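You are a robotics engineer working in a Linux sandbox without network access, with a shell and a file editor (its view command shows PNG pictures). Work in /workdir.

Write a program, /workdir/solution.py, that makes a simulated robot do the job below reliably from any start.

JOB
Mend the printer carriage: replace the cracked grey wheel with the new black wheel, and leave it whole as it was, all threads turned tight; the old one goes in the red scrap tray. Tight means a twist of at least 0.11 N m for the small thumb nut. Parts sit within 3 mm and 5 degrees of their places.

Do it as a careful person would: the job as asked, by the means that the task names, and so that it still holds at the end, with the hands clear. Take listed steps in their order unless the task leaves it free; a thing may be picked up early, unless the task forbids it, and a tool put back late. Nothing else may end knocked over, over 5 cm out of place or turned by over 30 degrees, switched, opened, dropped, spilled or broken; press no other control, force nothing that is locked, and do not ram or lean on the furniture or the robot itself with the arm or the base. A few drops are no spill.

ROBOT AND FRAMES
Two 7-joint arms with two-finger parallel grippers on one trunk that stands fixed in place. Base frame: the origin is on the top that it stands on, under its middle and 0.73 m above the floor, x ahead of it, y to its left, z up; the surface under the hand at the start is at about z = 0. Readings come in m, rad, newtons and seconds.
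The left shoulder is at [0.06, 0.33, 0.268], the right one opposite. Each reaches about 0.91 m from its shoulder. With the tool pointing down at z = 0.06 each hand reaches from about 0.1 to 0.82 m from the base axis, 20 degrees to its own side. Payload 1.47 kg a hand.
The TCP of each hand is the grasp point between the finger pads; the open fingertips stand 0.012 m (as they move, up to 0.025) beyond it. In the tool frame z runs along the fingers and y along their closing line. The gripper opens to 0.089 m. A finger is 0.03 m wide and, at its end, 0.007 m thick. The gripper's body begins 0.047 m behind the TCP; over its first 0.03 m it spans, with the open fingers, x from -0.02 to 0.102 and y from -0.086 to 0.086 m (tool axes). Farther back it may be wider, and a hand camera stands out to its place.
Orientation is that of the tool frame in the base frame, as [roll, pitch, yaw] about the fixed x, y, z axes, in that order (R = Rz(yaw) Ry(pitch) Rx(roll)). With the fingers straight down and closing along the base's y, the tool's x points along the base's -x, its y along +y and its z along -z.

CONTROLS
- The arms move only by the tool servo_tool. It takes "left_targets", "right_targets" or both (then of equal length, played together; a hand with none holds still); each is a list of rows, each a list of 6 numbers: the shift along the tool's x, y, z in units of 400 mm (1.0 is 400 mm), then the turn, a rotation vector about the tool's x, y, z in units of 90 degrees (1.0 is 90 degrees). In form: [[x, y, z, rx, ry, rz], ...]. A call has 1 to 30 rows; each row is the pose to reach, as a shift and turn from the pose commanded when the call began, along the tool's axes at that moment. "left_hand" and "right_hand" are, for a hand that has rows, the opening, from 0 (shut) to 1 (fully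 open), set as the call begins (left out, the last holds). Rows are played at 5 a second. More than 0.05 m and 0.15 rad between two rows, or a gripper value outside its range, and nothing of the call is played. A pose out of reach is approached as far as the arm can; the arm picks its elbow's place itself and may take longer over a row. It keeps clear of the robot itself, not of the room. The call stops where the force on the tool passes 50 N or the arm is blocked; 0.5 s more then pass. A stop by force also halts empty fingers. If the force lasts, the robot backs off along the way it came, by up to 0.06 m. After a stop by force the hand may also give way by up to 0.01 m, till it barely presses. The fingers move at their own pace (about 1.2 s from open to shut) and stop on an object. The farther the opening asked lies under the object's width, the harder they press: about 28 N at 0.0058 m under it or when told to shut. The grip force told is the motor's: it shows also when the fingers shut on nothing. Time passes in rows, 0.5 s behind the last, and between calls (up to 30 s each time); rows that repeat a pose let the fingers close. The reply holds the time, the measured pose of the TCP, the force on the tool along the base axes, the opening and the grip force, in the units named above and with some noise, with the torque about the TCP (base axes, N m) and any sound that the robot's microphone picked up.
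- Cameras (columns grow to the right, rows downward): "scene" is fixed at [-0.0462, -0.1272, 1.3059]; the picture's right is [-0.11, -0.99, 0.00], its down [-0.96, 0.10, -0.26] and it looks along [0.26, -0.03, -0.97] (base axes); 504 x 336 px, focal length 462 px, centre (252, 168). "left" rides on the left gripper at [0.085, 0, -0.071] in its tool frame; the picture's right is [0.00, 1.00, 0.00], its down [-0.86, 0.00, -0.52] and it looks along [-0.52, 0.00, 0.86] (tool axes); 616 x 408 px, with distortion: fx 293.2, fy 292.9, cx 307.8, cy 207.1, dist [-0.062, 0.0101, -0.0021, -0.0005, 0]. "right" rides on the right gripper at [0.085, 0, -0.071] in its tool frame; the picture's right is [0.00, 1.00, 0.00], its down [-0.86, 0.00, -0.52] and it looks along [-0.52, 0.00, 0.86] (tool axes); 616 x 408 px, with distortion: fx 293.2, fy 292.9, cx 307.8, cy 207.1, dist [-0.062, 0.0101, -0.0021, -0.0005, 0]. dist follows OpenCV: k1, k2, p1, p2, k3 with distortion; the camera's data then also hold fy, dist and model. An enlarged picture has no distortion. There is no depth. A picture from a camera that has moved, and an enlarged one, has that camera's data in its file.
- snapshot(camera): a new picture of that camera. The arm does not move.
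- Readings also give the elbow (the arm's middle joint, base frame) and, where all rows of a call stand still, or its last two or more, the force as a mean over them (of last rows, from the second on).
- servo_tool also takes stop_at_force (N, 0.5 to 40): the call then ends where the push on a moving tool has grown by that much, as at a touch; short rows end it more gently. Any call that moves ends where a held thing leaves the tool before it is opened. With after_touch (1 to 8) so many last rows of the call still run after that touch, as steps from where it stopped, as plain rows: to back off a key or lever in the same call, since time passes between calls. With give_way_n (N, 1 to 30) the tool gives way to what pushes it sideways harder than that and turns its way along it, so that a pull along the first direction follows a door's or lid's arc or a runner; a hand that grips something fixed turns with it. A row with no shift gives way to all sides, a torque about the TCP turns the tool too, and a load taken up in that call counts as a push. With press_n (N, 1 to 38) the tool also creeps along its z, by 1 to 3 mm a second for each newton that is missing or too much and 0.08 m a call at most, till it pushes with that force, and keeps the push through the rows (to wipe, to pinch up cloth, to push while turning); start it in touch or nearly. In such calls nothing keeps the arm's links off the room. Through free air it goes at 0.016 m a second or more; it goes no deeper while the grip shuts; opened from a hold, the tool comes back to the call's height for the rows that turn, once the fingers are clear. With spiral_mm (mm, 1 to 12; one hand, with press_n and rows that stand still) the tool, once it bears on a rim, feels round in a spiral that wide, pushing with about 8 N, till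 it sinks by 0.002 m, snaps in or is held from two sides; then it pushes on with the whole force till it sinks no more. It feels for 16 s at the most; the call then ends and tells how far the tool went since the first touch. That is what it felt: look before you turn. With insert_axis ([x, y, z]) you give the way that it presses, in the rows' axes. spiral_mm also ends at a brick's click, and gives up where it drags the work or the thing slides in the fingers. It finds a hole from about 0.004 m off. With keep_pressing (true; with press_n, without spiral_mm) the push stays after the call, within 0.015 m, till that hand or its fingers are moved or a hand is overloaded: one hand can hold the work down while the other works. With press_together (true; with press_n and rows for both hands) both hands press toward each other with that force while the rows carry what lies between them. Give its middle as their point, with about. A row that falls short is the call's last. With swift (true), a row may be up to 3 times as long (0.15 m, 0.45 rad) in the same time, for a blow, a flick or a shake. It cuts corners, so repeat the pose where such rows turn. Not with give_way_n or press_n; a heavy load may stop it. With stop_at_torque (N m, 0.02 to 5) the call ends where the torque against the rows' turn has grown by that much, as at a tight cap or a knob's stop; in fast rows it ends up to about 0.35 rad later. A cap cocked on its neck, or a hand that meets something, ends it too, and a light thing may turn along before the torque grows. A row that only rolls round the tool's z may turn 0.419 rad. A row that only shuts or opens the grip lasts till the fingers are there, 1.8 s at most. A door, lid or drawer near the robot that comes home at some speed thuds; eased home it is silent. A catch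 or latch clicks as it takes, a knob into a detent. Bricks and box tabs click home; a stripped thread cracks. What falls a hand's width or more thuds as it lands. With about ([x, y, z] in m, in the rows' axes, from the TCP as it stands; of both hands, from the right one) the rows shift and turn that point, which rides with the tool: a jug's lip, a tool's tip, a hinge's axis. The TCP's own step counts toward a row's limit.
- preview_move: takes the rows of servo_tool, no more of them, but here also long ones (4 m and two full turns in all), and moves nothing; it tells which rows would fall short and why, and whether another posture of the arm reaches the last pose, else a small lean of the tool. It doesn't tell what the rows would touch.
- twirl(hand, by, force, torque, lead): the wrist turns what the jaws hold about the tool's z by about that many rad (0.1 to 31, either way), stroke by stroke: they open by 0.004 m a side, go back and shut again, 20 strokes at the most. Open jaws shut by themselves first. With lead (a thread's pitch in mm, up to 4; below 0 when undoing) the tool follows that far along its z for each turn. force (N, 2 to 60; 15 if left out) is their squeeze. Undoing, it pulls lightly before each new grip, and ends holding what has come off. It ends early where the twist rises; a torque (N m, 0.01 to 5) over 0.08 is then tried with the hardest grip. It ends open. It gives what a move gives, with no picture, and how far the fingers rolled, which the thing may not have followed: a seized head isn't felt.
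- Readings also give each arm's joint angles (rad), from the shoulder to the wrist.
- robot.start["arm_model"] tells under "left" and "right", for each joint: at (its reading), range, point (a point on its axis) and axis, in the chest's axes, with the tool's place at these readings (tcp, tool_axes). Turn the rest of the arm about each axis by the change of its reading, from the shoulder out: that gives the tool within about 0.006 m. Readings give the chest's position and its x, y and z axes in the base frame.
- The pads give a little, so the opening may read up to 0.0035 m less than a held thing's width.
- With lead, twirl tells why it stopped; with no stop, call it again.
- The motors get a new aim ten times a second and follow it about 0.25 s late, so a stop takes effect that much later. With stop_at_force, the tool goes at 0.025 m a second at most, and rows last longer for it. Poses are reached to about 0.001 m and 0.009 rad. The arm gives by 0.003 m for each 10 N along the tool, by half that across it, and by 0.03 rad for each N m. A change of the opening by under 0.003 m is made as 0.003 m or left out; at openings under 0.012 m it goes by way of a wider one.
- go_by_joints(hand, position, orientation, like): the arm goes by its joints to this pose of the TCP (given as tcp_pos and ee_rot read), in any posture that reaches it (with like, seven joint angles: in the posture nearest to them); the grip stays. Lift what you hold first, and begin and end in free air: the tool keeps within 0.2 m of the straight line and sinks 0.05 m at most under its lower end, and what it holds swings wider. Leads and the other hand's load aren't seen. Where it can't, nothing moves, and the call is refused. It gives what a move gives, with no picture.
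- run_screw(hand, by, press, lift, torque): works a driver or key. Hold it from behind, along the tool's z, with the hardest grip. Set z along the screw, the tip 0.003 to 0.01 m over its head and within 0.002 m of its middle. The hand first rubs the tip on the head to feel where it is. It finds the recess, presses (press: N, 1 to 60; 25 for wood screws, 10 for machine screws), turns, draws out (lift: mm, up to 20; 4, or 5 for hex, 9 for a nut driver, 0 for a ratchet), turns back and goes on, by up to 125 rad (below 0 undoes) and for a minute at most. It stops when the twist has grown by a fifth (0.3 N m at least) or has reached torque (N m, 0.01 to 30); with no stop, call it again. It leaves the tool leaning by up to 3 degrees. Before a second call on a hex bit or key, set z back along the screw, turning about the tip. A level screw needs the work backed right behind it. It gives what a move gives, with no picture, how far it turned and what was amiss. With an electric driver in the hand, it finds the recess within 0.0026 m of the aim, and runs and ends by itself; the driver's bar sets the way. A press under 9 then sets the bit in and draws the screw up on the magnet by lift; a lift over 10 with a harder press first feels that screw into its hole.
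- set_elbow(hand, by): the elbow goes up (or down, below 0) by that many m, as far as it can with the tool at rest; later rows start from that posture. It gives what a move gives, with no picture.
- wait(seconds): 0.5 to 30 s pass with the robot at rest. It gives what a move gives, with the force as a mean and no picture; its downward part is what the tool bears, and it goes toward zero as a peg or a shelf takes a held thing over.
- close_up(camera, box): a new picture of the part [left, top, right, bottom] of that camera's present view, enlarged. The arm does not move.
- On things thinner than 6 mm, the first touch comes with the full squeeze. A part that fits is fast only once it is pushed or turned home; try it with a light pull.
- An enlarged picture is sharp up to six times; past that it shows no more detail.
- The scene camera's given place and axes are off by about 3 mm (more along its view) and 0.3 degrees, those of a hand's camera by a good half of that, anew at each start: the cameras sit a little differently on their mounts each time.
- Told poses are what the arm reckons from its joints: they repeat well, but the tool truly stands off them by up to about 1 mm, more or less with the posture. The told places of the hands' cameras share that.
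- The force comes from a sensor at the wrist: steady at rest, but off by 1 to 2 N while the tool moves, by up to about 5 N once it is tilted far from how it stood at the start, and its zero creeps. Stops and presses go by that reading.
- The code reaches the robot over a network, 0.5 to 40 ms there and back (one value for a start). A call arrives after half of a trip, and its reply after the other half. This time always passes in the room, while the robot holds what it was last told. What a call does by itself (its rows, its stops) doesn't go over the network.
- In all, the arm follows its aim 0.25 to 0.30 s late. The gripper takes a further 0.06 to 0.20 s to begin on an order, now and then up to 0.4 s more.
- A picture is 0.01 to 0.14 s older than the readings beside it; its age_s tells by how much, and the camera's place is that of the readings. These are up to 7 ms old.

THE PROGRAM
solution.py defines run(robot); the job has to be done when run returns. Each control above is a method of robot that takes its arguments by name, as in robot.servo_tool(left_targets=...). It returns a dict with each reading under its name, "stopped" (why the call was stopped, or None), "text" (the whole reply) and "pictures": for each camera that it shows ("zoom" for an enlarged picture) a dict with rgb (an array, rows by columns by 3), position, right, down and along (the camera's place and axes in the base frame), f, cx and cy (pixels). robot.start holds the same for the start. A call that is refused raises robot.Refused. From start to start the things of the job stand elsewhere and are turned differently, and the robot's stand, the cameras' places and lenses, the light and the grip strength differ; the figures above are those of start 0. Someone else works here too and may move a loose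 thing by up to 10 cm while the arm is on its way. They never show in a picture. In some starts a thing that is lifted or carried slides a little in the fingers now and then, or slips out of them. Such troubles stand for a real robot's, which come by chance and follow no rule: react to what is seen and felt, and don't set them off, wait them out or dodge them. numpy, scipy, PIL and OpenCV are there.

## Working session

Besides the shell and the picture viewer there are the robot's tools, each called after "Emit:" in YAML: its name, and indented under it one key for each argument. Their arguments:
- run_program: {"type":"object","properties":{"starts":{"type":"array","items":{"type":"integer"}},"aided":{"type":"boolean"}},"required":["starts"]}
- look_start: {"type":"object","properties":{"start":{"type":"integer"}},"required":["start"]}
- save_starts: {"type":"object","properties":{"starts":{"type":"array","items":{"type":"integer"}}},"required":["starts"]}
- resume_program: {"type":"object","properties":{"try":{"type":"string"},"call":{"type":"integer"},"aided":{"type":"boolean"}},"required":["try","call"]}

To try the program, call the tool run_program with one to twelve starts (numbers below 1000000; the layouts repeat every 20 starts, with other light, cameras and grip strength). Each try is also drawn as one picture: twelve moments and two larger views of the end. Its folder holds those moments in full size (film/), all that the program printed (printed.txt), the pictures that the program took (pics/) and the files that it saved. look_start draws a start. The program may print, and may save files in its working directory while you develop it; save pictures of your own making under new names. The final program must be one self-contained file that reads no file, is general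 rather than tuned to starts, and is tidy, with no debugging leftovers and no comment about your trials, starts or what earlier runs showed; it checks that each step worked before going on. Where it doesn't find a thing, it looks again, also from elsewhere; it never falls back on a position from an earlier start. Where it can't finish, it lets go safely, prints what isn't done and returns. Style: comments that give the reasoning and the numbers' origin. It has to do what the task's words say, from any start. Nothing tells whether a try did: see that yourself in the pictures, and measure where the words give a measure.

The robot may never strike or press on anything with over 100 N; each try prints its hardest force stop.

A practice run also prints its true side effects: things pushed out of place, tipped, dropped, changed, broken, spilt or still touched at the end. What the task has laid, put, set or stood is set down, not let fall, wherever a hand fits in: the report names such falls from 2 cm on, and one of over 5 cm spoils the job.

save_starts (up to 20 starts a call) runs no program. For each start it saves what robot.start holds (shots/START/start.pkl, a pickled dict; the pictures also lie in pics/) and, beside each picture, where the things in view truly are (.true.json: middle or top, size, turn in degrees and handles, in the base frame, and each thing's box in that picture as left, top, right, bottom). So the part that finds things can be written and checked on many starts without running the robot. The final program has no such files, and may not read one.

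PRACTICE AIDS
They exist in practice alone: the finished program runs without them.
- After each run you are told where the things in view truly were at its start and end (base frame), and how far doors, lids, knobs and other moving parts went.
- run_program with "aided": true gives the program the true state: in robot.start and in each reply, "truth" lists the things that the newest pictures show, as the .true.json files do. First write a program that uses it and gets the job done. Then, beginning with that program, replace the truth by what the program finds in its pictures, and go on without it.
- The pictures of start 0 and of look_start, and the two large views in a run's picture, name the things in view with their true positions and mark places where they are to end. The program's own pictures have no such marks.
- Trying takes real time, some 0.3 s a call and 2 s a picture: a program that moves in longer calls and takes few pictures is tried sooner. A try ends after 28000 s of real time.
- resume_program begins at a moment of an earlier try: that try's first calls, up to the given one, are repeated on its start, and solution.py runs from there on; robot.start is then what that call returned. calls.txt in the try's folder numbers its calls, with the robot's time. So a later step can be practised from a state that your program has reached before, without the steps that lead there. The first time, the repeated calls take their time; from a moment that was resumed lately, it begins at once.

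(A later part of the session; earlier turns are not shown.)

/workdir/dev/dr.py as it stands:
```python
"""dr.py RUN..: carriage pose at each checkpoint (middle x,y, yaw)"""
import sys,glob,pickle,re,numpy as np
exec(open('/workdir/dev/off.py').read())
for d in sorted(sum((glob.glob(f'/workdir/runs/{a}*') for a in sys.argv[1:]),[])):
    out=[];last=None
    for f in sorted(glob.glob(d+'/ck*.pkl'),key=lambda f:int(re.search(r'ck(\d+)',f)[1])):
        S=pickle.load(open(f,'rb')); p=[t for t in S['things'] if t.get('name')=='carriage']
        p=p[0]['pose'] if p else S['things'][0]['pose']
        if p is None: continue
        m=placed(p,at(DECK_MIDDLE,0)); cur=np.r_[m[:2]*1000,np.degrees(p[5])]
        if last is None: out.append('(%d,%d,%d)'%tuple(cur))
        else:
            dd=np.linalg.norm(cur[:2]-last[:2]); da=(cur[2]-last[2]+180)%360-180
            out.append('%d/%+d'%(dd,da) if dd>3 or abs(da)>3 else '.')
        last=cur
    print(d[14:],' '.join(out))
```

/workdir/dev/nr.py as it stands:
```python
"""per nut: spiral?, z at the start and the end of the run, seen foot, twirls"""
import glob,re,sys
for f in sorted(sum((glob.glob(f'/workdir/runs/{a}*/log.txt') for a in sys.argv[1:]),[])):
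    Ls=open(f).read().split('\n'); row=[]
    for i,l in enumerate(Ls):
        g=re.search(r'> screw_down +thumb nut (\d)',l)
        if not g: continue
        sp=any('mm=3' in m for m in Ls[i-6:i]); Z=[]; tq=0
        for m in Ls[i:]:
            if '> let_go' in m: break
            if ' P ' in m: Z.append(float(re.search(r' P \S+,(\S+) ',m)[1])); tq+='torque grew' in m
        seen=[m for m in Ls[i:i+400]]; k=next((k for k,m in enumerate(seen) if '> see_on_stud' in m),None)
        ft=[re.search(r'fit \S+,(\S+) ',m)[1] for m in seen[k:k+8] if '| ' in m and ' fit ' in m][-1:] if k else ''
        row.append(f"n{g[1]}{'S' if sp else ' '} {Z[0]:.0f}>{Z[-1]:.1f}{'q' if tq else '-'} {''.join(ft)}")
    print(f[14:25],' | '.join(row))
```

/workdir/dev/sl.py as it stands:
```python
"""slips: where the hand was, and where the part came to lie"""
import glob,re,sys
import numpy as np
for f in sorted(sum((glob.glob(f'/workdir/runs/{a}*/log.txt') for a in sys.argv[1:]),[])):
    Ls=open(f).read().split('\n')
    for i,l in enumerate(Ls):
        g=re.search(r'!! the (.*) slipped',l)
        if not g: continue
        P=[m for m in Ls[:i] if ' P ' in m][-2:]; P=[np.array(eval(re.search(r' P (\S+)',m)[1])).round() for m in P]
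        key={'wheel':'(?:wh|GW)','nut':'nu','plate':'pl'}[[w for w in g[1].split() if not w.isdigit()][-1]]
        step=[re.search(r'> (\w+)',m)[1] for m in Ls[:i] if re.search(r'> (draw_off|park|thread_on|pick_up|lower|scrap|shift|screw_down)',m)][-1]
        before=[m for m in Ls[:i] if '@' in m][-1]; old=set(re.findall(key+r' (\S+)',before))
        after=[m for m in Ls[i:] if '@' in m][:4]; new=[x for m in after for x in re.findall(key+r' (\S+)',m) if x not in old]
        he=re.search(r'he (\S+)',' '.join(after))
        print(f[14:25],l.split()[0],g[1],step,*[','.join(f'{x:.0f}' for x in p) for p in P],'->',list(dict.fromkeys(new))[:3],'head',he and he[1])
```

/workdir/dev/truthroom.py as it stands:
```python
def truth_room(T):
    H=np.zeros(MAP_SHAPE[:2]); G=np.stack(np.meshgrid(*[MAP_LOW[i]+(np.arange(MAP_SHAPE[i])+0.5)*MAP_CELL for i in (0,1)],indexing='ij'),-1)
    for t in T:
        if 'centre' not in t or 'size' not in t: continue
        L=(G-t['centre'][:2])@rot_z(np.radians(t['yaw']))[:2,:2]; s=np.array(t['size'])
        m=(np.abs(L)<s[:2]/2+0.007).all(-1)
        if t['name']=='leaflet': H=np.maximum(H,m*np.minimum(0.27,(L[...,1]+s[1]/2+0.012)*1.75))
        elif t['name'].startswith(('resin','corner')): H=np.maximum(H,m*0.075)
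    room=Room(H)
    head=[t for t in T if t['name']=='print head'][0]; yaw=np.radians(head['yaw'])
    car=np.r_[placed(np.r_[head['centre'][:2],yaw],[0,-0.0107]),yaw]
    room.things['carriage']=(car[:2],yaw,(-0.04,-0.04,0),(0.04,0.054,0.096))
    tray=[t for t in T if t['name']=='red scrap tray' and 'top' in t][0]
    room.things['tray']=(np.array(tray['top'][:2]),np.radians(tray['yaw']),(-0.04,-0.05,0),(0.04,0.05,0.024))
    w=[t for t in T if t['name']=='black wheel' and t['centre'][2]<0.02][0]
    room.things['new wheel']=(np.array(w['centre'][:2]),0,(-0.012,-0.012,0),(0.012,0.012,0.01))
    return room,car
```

```bash
cd /workdir; cat dev/dbg.py; wc -l dev/dr.py dev/sl.py dev/nr.py dev/x*.py dev/truthroom.py; ls runs | tail -20; cat runs/039_start221/printed.txt | head -40; wc -l runs/039_start221/calls.txt
```

```text
# ======== development wrapper ========
import time as _time, traceback as _tb
_log=open('log.txt','w',buffering=1); _t0=_time.time(); _S={'clock':0,'n':0,'depth':0,'truth':None}
np.set_printoptions(suppress=True,linewidth=200,precision=4)
def L(*a): print(f"{_S['n']} {_S['clock']:.0f} {_time.time()-_t0:.0f}|"+' '*_S['depth'],*a,file=_log)
def _f(x):
    if isinstance(x,(Thing,Arm)): return x.name
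    if isinstance(x,np.ndarray): return str(x.round(4)) if x.ndim==1 else f'<yaw {np.degrees(yaw_of(x)):.0f} z {x[:,2].round(2)}>' if x.shape==(3,3) else '<arr>'
    if isinstance(x,(float,np.floating)): return f'{x:.4f}'
    if isinstance(x,tuple): return '('+', '.join(map(_f,x))+')'
    if isinstance(x,list): return f'<{len(x)}>'
    if isinstance(x,(int,str,bool,np.bool_)) or x is None: return str(x)[:20]
    return '.'
def _trace(cls,name,m='>'):
    f=getattr(cls,name)
    def g(self,*a,**k):
        L(m,name,getattr(self,'name',''),*map(_f,a)); _S['depth']+=1
        try:
            r=f(self,*a,**k)
            if r is not None and not isinstance(r,View): L('=' if m=='>' else '~',_f(r))
            return r
        except Stuck as e:
            if not hasattr(e,'told'): L('!!',e); e.told=1
            raise
        except Exception as e:
            if not hasattr(e,'told'): L('!! BUG',_tb.format_exc()[-700:]); print('BUG'); e.told=1
            raise
        finally: _S['depth']-=1
    setattr(cls,name,g)
for n in 'find_all survey try_places find see see_on_stud see_in_hand approach come_down calibrate grab pick_up fetch lower park shift go_home turn_over take pick_up_anyhow inspect make_room carry_to hold let_go loosen tighten run_nut unscrew screw_down draw_off lift_off take_off pick_out_old in_tray scrap thread_on put_on'.split():
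    if hasattr(Job,n): _trace(Job,n)
for n in 'travel jump'.split(): _trace(Arm,n,'~')
_call=Arm.call
def call(self,control,**k):
    t=_time.time()
    try: r=_call(self,control,**k)
    except Stuck as e: L('!! REFUSED',self.name,control,str(e)[:400],np.round(k.get('like',[]),2)); raise
    _S['n']+=1; _S['clock']=r.get('clock',_S['clock']); h=self.name
    if control in('snapshot','close_up'):
        tr=[(x['name'].split()[-1][:2] if 'grey' not in x['name'] else 'GW')+' '+','.join(str(round(v*1000)) for v in x.get('centre',x.get('top')))+f"/{x.get('yaw',0):.0f}"+(f"/t{x['tilt']}" if x.get('tilt') else '') for x in r.get('truth',[]) if any(w in x['name'] for w in('head','nut','wheel','back plate','tray'))]
        L('@',control[:4],h[0],' '.join(tr))
    else:
        ex=[l for l in r['text'].split('\n') if not l.startswith(('left_','right_','chest','clock')) and 'joints allow' not in l]
        o={a:(round(b,3) if isinstance(b,float) else b) for a,b in k.items() if 'targets' not in a and a not in('position','orientation','like','hand')}
        if h+'_targets' in k: o['n']=len(k[h+'_targets'])
        c=lambda v,m=1,d=1:','.join(f'{x*m:.{d}f}' for x in v)
        L('#',control[:2],h[0],' '.join(f'{a.split("_")[-1]}={b}' for a,b in o.items()),'P',c(r[h+'_tcp_pos'],1000),f'{np.degrees(yaw_of(self.frame)):.0f}','F',c(r.get(h+'_mean force',r[h+'_wrist_force'])),'T',r[h+'_torque'][2],'w',r[h+'_width'],' '.join(ex)[:300],'|J',c(r[h+'_joint angles'],1,2))
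    return r
Arm.call=call
_fit=fit
def fit(view,model,pose,free,reach=0.0,turn=0.0):
    p,s=_fit(view,model,pose,free,reach,turn); L('fit',','.join(f'{x*1000:.1f}' for x in p[:3]),f'{np.degrees(p[5]):.1f}','d',','.join(f'{x*1000:.1f}' for x in p-pose),f's {s:.2f}'); return p,s
_cal=calibrate
def calibrate(v,m,p):
    e,q=_cal(v,m,p); L('calib',(e*1000).round(2),q.round(4)); return e,q
_ts=tyre_shade
def tyre_shade(v,p):
    s=_ts(v,p); L('shade',round(s,2)); return s
_plans=Job.plans
def plans(self,swing):
    P=_plans(self,swing); L('plans',self.carriage.pose.round(3),[(p.worker.name[0],p.side,int(np.degrees(p.slope)+.5),round(float(p.gap)*1000),'R'*p.roomy) for p in P[:6]]); return P
Job.plans=plans
_att=Job.attempt
import pickle as _pk
def _save(j):
    T=j.things; ix=lambda x,l:None if x is None else l.index(x)
    st={k:v for k,v in j.arm.robot.start.items() if k not in('pictures','truth')}; st['pictures']=getattr(j,'_pics',None) or {h:dict(j.arm.robot.start['pictures'][h],rgb=None) for h in('left','right')}
    _pk.dump(dict(start=getattr(j,'_start',st),things=[{k:v for k,v in t.__dict__.items() if k in('pose','foot','last_seen','stud','lying')} for t in T],
      arms=[dict(mount_error=a.mount_error,table_z=a.table_z,calibrated=a.calibrated,aim=a.aim,grasp=a.grasp,load=ix(a.load,T)) for a in j.arms],
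      H=j.room.heights,bare=j.bare,boards=[b.__dict__ for b in j.boards],surveys=j.surveys,arm=ix(j.arm,j.arms),worker=ix(j.worker,j.arms),home=j.home,
      loose=[ix(n,T) for n in j.loose],tight=[ix(n,T) for n in j.tight],step=_S.get('step',0),n=_S['n']),open(f"ck{_S['n']}.pkl",'wb'))
def _restore(robot,S):
    st=dict(S['start']); st['pictures']={h:dict(p,rgb=np.zeros((408,616,3),np.uint8)) for h,p in st['pictures'].items()}
    j=Job(SimpleNamespace(start=st)); j._start=S['start']; j._pics=S['start']['pictures']; T=j.things
    for t,d in zip(T,S['things']): t.__dict__.update(d)
    for a,d in zip(j.arms,S['arms']): a.__dict__.update(d); a.robot=robot; a.load=None if d['load'] is None else T[d['load']]
    j.arm.readings.update(robot.start); j.bare,j.surveys,j.home=S['bare'],S['surveys'],S['home']; j.boards=[]
    for d in S['boards']: x=Board.__new__(Board); x.__dict__.update(d); j.boards.append(x)
    j.set_room(S['H']); j.arm=j.arms[S['arm']]; j.worker=None if S['worker'] is None else j.arms[S['worker']]
    j.loose,j.tight=[T[i] for i in S['loose']],[T[i] for i in S['tight']]; _S['n'],_S['step']=S['n'],S['step']
    return j
def attempt(self,step,tries=TRIES):
    _save(self); r=_att(self,step,tries); _S['step']=_S.get('step',0)+1; return r
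Job.attempt=attempt
_steps=Job.steps
Job.steps=lambda self:STEPS(_steps(self))
_run=run
def run(robot):
    try:
        if 'CK' in globals():
            import base64,zlib; S=_pk.loads(zlib.decompress(base64.b64decode(CK))); j=_restore(robot,S)
            if 'experiment' in globals(): experiment(j)
            else:
                try:
                    for _,step in j.steps()[S['step']:]: j.attempt(step)
                except Stuck as e: print('Not done',e)
                j.clear_away()
        else: _run(robot)
    except Exception: L(_tb.format_exc()); print(_tb.format_exc()[-500:])
    print(f"calls {_S['n']} clock {_S['clock']} real {_time.time()-_t0:.0f}")
   16 dev/dr.py
   15 dev/sl.py
   15 dev/nr.py
   27 dev/x1.py
   52 dev/x2.py
    8 dev/x3.py
   26 dev/x4.py
    8 dev/x5.py
   35 dev/x_ins.py
    7 dev/x_survey.py
   56 dev/xlib.py
   17 dev/truthroom.py
  282 total
037_start209
037_start210
037_start211
038_start207
039_start212
039_start213
039_start214
039_start215
039_start216
039_start217
039_start218
039_start219
039_start220
039_start221
039_start222
039_start223
040_start221
040_start222
040_start242
040_start262
Mishap: the thumb nut 2 slipped out of the fingers.
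Mishap: the thumb nut 3 slipped out of the fingers.
Mishap: the back plate slipped out of the fingers.
Mishap: the thumb nut 1 slipped out of the fingers.
Mishap: the right hand met something.
Mishap: the right hand met something.
Mishap: the thumb nut 2 slipped out of the fingers.
Mishap: the thumb nut 3 slipped out of the fingers.
Mishap: the fingers didn't shut on the thumb nut 3.
Mishap: the fingers didn't shut on the thumb nut 3.
Mishap: the fingers didn't shut on the thumb nut 3.
Mishap: the fingers didn't shut on the thumb nut 3.
Mishap: the fingers didn't shut on the thumb nut 3.
Mishap: the fingers didn't shut on the thumb nut 3.
Mishap: the fingers didn't shut on the thumb nut 3.
Mishap: the fingers didn't shut on the thumb nut 3.
Not done: put on the thumb nut 3; turn the nuts tight; put the carriage back in its place; see that the cracked wheel is in the tray.
1111 runs/039_start221/calls.txt
```

```bash
cd /workdir; cat src/i_bench.py
```

```text
# ----------------------------------------------------------------------------
# The bench: what is where, and how a hand gets to it
# ----------------------------------------------------------------------------

SEEN = 0.5  # share of an outline that has to lie on edges; shadows and glare take some of it
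SURE = 0.7  # any round thing of a disc's size fits its rim, which is about half of the outline


def disc_shapes(radius, height, outlines, barrels):
    """The boxes and the outline of a nut or a wheel, for the ways that it can lie."""
    return {"upright": ([((-radius, -radius, 0), (radius, radius, height))], Model(outlines)),
            "on its side": ([((-radius, -height / 2, 0), (radius, height / 2, 2 * radius))], SideModel(barrels))}


def wheel_shapes():
    return disc_shapes(WHEEL_RADIUS, WHEEL_HEIGHT, wheel_outlines(), [(WHEEL_RADIUS, -0.003, 0.003)])


def nut_shapes():
    half, shoulder = NUT_HEIGHT / 2, NUT_HEIGHT - BOSS_HEIGHT
    shapes = disc_shapes(NUT_RADIUS, NUT_HEIGHT, nut_outlines(),
                         [(NUT_RADIUS, -half, shoulder - half), (BOSS_RADIUS, shoulder - half, half)])
    underside = [circle((0, 0), z, radius) for z, radius in ((shoulder, 0.0107), (NUT_HEIGHT, 0.0071), (NUT_HEIGHT, 0.00365))]
    return {**shapes, "upside down": (shapes["upright"][0], Model(underside))}


def plate_shapes():
    blocks = [((-0.0085, -0.0085, 0), (0.0085, 0.0345, PLATE_HEIGHT)), ((-0.037, 0.0345, 0), (0.037, 0.0515, PLATE_HEIGHT))]
    bosses = [circle(xy, PLATE_HEIGHT, radius) for xy in STUDS for radius in (0.004, 0.0057)]
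    return {"upright": (blocks, Model(plate_outlines())),
            "upside down": (blocks, Model([polygon(PLATE_OUTLINE, PLATE_HEIGHT - BOSS_HEIGHT), *bosses]))}


def tray_blocks():
    (x, y), z, wall = TRAY_HALF, TRAY_HEIGHT, 0.003
    return [((-x, -y, 0), (x, y, 0)), ((-x, -y, 0), (wall - x, y, z)), ((x - wall, -y, 0), (x, y, z)),
            ((-x, -y, 0), (x, wall - y, z)), ((-x, y - wall, 0), (x, y, z))]


class Bench:
    def __init__(self, robot):
        readings = dict(robot.start)
        left, right = self.arms = [Arm(robot, name, readings) for name in ("left", "right")]
        left.other, right.other, self.arm = right, left, right  # self.arm is the one at work
        self.feet = np.array([arm.kinematics.foot for arm in self.arms])
        # The carriage is pinched by its deck, between the nozzle and the two wheels that stand flush with its edges.
        body, nozzle = ((-0.040, -0.012, 0), (0.040, 0.055, 0.096)), ((-0.016, -0.040, 0), (0.016, -0.012, 0.050))
        self.carriage = Thing("carriage", "carriage", {"upright": ([body, nozzle], None)},
                              2 * DECK_HALF[0], (0, 0.006, DECK_Z - 0.004))
        self.tray = Thing("scrap tray", "tray", {"upright": (tray_blocks(), None)})
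        # The plate is pinched by the T's stem, with the fingers just short of its bar.
        self.plate = Thing("back plate", "plate", plate_shapes(), PLATE_WIDTH, (0, 0.016, TIP_ABOVE), PLATE_SEAT)
        self.nuts = [Thing(f"thumb nut {stud + 1}", "nut", nut_shapes(), 2 * NUT_RADIUS, seat=NUT_SEAT, stud=stud)
                     for stud in range(3)]
        self.old, self.new = (Thing(kind, kind, wheel_shapes(), 2 * WHEEL_RADIUS, seat=WHEEL_SEAT)
                              for kind in ("grey wheel", "black wheel"))
        for part in (self.old, self.plate, *self.nuts):
            part.foot = part.seat
        self.things = [self.carriage, self.tray, self.new, self.old, self.plate, *self.nuts]
        self.boards, self.bare, self.surveys = [], np.zeros(MAP_SHAPE[:2], bool), 0
        self.lookalikes = {}  # for each kind of disc, the places of other things that have its colour and size
        self.set_room(np.zeros(MAP_SHAPE[:2]))

    def set_room(self, heights):
        self.room = self.arms[0].room = self.arms[1].room = Room(heights, self.things)

    def employ(self, arm):
        """Makes an arm the one at work, with the other one out of its way."""
        if not arm.other.rest() and not (arm.rest() and arm.other.rest()):
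            raise Stuck(f"the {arm.other.name} arm can't get out of the way")
        self.arm = arm

    def missing(self):
        return [thing for thing in self.things
                if thing.pose is None and thing.foot is None and not any(arm.load is thing for arm in self.arms)]

    def on_stud(self, part, foot=None):
        """A part's pose on the carriage."""
        pose = self.carriage.pose
        return np.r_[placed(pose, at(STUDS[part.stud], part.foot if foot is None else foot)), pose[3:]]

    # ---- seeing

    def carriage_models(self):
        """Its outline with the parts that are on it; then also with the missing ones, which may have fallen back on."""
        for fallen in [[]] + [[part] for part in self.missing() if part.seat and part.last_seen is not None]:
            feet = {part: part.seat if part in fallen else part.foot for part in self.things}
            wheels = [stud != self.old.stud or bool(feet[self.old] or feet[self.new]) for stud in range(3)]
            yield carriage_model(wheels, bool(feet[self.plate]), [feet[nut] for nut in self.nuts])

    def see(self, thing, guess):
        """Looks for a thing up to 0.012 m from a pose, and sets or clears its pose. Returns the picture."""
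        arm, thing.pose, thing.last_seen = self.arm, None, guess[:2]
        if thing is self.tray:  # it has no sharp edges, and there is room to spare in it
            view = arm.snapshot()
            thing.pose = next((pose for score, pose in likely_places("tray", [view], self.boards)
                               if score > 0.35 and same_place(pose, guess, 0.04, np.inf)), None)
            return view
        models = [thing.model]
        if thing is self.carriage:
            models, guess = list(self.carriage_models()), upright_pose(guess, arm.table_z, guess[5])
        view, turn = arm.close_up(models[0], guess, 0.016), 0.0 if thing.round else 0.3
        fits = [(*fit_level(view, model, guess, turn, arm.doubt), model) for model in models]
        pose, support, thing.model = max(fits, key=lambda item: item[1])
        if support > SEEN:
            thing.pose = pose
        return view

    def see_lying(self, part, guess):
        """Lays a loose part the way that fits the picture best; returns that fit's pose and support."""
        view, fits = self.arm.close_up(part.shapes["upright"][1], guess, 0.016), []
        for lying in sorted(part.shapes, reverse=True):  # the side comes last: it takes long, and is seldom needed
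            part.lay(lying)
            turn, yaws = 0.0 if part.round else 0.3, [guess[5]]
            if lying == "on its side":
                yaws = ALL_ROUND[::2] if max(fits)[0] < 0.8 else []
            for yaw in yaws:
                pose, support = fit_level(view, part.model, np.r_[guess[:5], yaw], turn, self.arm.doubt)
                fits.append((support - 0.1 * (lying == "on its side"), lying, tuple(pose)))  # of many tries, one fits by chance
        support, lying, pose = max(fits)
        part.lay(lying)
        return np.array(pose), support

    def see_on_stud(self, part):
        """Looks whether a part is on its stud, and how high. The carriage has to be in view."""
        arm, foot = self.arm, part.seat
        part.lay("upright")
        # Under the TCP the camera sees it at 30 degrees, so a part that sits high seems to lie off its stud.
        arm.travel([(at(self.on_stud(part, 0), arm.position[2]), arm.aim[1])])
        view = arm.close_up(part.model, self.on_stud(part, foot), 0.012)
        for _ in range(2):
            pose, support = fit(view, part.model, self.on_stud(part, foot), (0.002, 0.002, 0, 0, 0, 0), 0.004)
            sight, off = placed(pose, part.model.middle) - view.origin, (self.on_stud(part, foot) - pose)[:2]
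            share = off @ sight[:2] / (sight[:2] @ sight[:2])
            seeming = foot + share * sight[2]
            foot = max(seeming, part.seat)
        # An outline that seems much lower than the seat is that of the part below, 0.01 m down at least.
        there = support > SEEN and np.linalg.norm(off - share * sight[:2]) < 0.0015 and seeming > part.seat - 0.005
        part.foot = foot if there else None

    def see_in_hand(self):
        """Finds how the load sits in the fingers now: it can only have slid along the pads and turned between them."""
        arm, part = self.arm, self.arm.load
        guess, (origin, axes) = arm.load_pose(), arm.grasp
        view, pinch = arm.close_up(part.model, guess, 0.008, past_load=False), origin + axes @ part.pinch
        free, fits = (0.003, 0.003, 0.001, 0.05, 0.05, 0.0 if part.round else 0.02), []
        for drop, lean in itertools.product((0.0, 0.003, 0.006, -0.003), (0.0, 0.07, -0.07, 0.15, -0.15, 0.3, -0.3)):
            turn = rot([0, lean, 0])
            variant = arm.load_pose((pinch + turn @ (origin - pinch) + [0, 0, drop], turn @ axes))
            pose, support = fit(view, part.model, variant, free, 0.004)
            fits.append((support - 15 * np.linalg.norm((pose - guess)[:3]), support, pose))  # in doubt, it has stayed put
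            if support > 0.8:
                break
        _, support, pose = max(fits, key=lambda item: item[0])
        if support > SEEN:
            arm.carry(part, pose)
        return support > SEEN

    # ---- finding

    def hover(self, xy, z, yaws=ALL_ROUND):
        """Brings a camera over a place: that of the arm at work if it gets there."""
        for arm in (self.arm, self.arm.other):
            self.employ(arm)
            if arm.hover(xy, z, yaws):
                return True
        return False

    def doubtful(self, thing, pose):
        """Whether a place is that of a look-alike. A tall one seems to stand up to 0.025 m off, by the way it is seen."""
        return any(np.linalg.norm((pose - other)[:2]) < 0.025 for other in self.lookalikes.get(thing.kind, []))

    def inspect(self, thing, pose):
        """Looks from above whether a thing is at a place, and which way up.

        Glare can wash out its edges, and other things' edges can fit the few lines of a disc's side by chance.
        Neither lasts from another side: a poor look is taken again from there, and a side has to be seen twice.
        """
        thing.pose, thing.last_seen, yaws, on_side = None, pose[:2], ALL_ROUND, []
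        enough = SURE if self.doubtful(thing, pose) else SEEN
        for _ in range(3):
            if not self.hover(pose, 0.2, yaws):
                return
            if len(thing.shapes) == 1:
                self.see(thing, pose)
                return
            found, support = self.see_lying(thing, pose)
            again = any(np.linalg.norm((found - first)[:2]) < 0.006 and abs(np.sin((found - first)[5])) < 0.25 for first in on_side)
            if support > enough and (again or thing.lying != "on its side"):
                thing.pose = found
                return
            if support > enough:
                on_side.append(found)
            elif support < 0.3 and not on_side:  # bare table, or nothing like it
                return
            yaws = [yaw for yaw in yaws if abs(wrap(yaw - yaw_of(self.arm.frame))) > 1.2]

    def try_places(self, thing, views):
        """Takes a close look at the likeliest places of a thing in some pictures, till it is found."""
        kind = "open carriage" if thing is self.carriage and self.plate.foot is None else thing.kind
        others = [other for other in self.things if other.pose is not None and other is not self.tray]
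        places = [pose for _, pose in likely_places(kind, views, self.boards)
                  if not on_robot(pose[None, :2], self.feet, 0.07)[0]
                  and all(other.gap_to(at(pose, 0.005)[None])[0] > 0 for other in others)]
        places.sort(key=lambda pose: self.doubtful(thing, pose))
        for pose in places[:6]:
            if self.tray.pose is not None and self.tray.gap_to(pose[None, :3])[0] < 0.001:
                pose[2] = TRAY_FLOOR
            self.inspect(thing, pose)
            if thing.pose is not None:
                return
        thing.last_seen = places[0][:2] if places else None

    def survey(self):
        """Each hand takes a row of pictures over its half of the bench; each survey takes another row."""
        x, sweeps = (0.33, 0.40, 0.27)[self.surveys % 3], []
        self.surveys += 1
        for arm in self.arms:
            self.employ(arm)
            if not arm.rest():
                raise Stuck(f"the {arm.name} arm can't get to its side of the bench")
            sweeps.append([])
            for y in np.linspace(0.49, 0.04, 8):
                arm.move(at((x, y * arm.side), HIGH_Z), tool_frame(arm.side * np.pi / 2), step=0.04)
                sweeps[-1].append(arm.snapshot())
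        views, points = sweeps[0] + sweeps[1], raised_points(sweeps, self.feet)
        self.boards = leaning_boards(points)
        self.bare |= bare_table(views, self.boards, self.feet, self.things)
        self.set_room(height_map(self.bare, points, self.boards))
        nearer = []
        for thing in self.missing():
            self.try_places(thing, views)
            nearer.append(self.arm.snapshot())  # from nearer, a soft shadow no longer looks like an edge
        self.bare |= bare_table(nearer or views, self.boards, self.feet, self.things)
        self.set_room(height_map(self.bare, points, self.boards))
        if not self.lookalikes and not self.missing():  # all parts are accounted for, so what else looks like one is none
            self.lookalikes = {kind: [pose for _, pose in likely_places(kind, views, self.boards)
                                      if self.room.mapped_gap(at(pose, 0.005)[None])[0] < 0]
                               for kind in (self.nuts[0].kind, self.old.kind, self.new.kind)}

    def find(self, thing):
        """Finds a thing that has been moved or dropped: on its stud, round where it last was, then anywhere."""
        arm = self.arm
        if thing in self.missing() and thing.seat and thing.last_seen is not None:
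            self.look_at_carriage()
            if np.linalg.norm(self.on_stud(thing, 0)[:2] - thing.last_seen) < 0.03:
                self.see_on_stud(thing)
        if thing in self.missing() and thing.last_seen is not None:
            near, views = thing.last_seen, []
            for quarter in range(3):  # from three sides, since the fingers and the carriage hide some of the table
                yaws = yaw_of(self.arm.frame) + (np.radians([100, -100, 60, -60]) if quarter else ALL_ROUND)
                if self.hover(near, 0.3, yaws):
                    views.append(self.arm.snapshot())
            if views:
                self.try_places(thing, views)
        for _ in range(2):
            if thing in self.missing():
                self.survey()
        self.employ(arm)
        if thing in self.missing():
            raise Stuck(f"the {thing.name} is nowhere to be seen")

    # ---- getting there

    def vantages(self, thing, position, frame):
        """Tool poses for the last look at a thing, before the tool goes to this pose."""
        if thing in (self.carriage, self.tray):  # big things have to lie clear of the fingers in the picture
            middle = placed(thing.pose, at(DECK_MIDDLE * (thing is self.carriage), 0))
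            return [(middle - frame @ [beside, 0, back], frame) for back in (0.17, 0.21) for beside in (0.03, 0.0)]
        # A hand that leans toward its camera sees at too flat an angle, so it looks before it leans.
        upright = [(at(position, z), tool_frame(yaw_of(frame))) for z in (0.1, 0.16, 0.22) if frame[2, 0] < -0.2]
        return upright + [(position - 0.06 * frame[:, 2], frame)]

    def approach(self, thing, poses, width):
        """Looks at a thing from near the first of poses() that has a clear way; returns that tool pose, corrected.

        If the thing isn't where it was, it is found again, and the poses are worked out anew.
        """
        lying = thing.lying
        for _ in range(4):
            if thing.pose is None:
                self.find(thing)
            if thing.lying != lying:
                raise Stuck(f"the {thing.name} now lies {thing.lying}")
            arm, planned = self.arm, thing.pose
            for position, frame in poses():
                if arm.travel(self.vantages(thing, position, frame), width):
                    break
            else:
                raise Cramped(f"the {arm.name} hand can't get at the {thing.name}")
            self.see(thing, planned)
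            if thing is self.tray and thing.pose is not None:
                thing.pose[5] = planned[5] + wrap(2 * (thing.pose[5] - planned[5])) / 2  # its two ends are alike
            if thing.pose is not None and same_place(thing.pose, planned, 0.006, 0.12):
                return tool_pose(thing.pose, grasp_of(planned, position, frame))
        raise Stuck(f"the {thing.name} doesn't stay where it is seen")

    def look_at_carriage(self):
        def poses():
            middle = placed(self.carriage.pose, at(DECK_MIDDLE, 0.17))
            return self.arm.clear_poses([(middle, tool_frame(yaw)) for yaw in ALL_ROUND], self.arm.width, rise=0.0)

        self.approach(self.carriage, poses, self.arm.width)

    def come_down(self, position, frame, thing, back=0.04):
        """To a pose at a thing: by a checked way to `back` behind it, and then along the fingers, gently."""
        arm, behind = self.arm, position - back * frame[:, 2]
        if not arm.travel([(behind, frame)], skip=[thing]):
            arm.barred.append((position, frame))
            raise Cramped(f"the {arm.name} hand has no clear way down to the {thing.name}")
        arm.move(position - min(back, 0.004) * frame[:, 2], frame, stop_at_force=8)
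        arm.settle(position, frame, stop_at_force=8)

    def calibrate(self):
        """Finds how the working arm's camera sits on its mount, from looks at the carriage at four rolls."""
        arm, carriage = self.arm, self.carriage
        if arm.calibrated:
            return
        self.look_at_carriage()
        middle, first = placed(carriage.pose, at(DECK_MIDDLE, 0)), carriage.pose
        stances = rolled_stances(arm.kinematics, middle, arm.joints)
        views, poses = [], []
        # Two of the looks are from higher up and steeper, which tells a shift of the camera from a turn.
        for index, z, beside in ((3, 0.21, 0.07), (3, 0.15, 0), (13, 0.15, 0), (25, 0.15, 0), (35, 0.15, 0), (35, 0.21, 0.07)):
            frames = [stances[k].frame for k in (index, index + 3 * np.sign(19 - index))] if stances else []
            if arm.travel([(at(middle, z + up) - beside * f[:, 0], f) for up in (0, 0.05) for f in frames], FULL_OPEN):
                views.append(self.see(carriage, carriage.pose))
                if carriage.pose is None or not same_place(carriage.pose, first, 0.01, 0.04):
                    raise Stuck("the carriage was moved")
                poses.append(carriage.pose)
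        if len(views) < 3:
            raise Cramped(f"the {arm.name} hand has no room to look at the carriage from all sides")
        arm.mount_error, pose = calibrate(views, carriage.model, poses)
        arm.table_z, arm.calibrated = pose[2], True
        self.see(carriage, pose)
```

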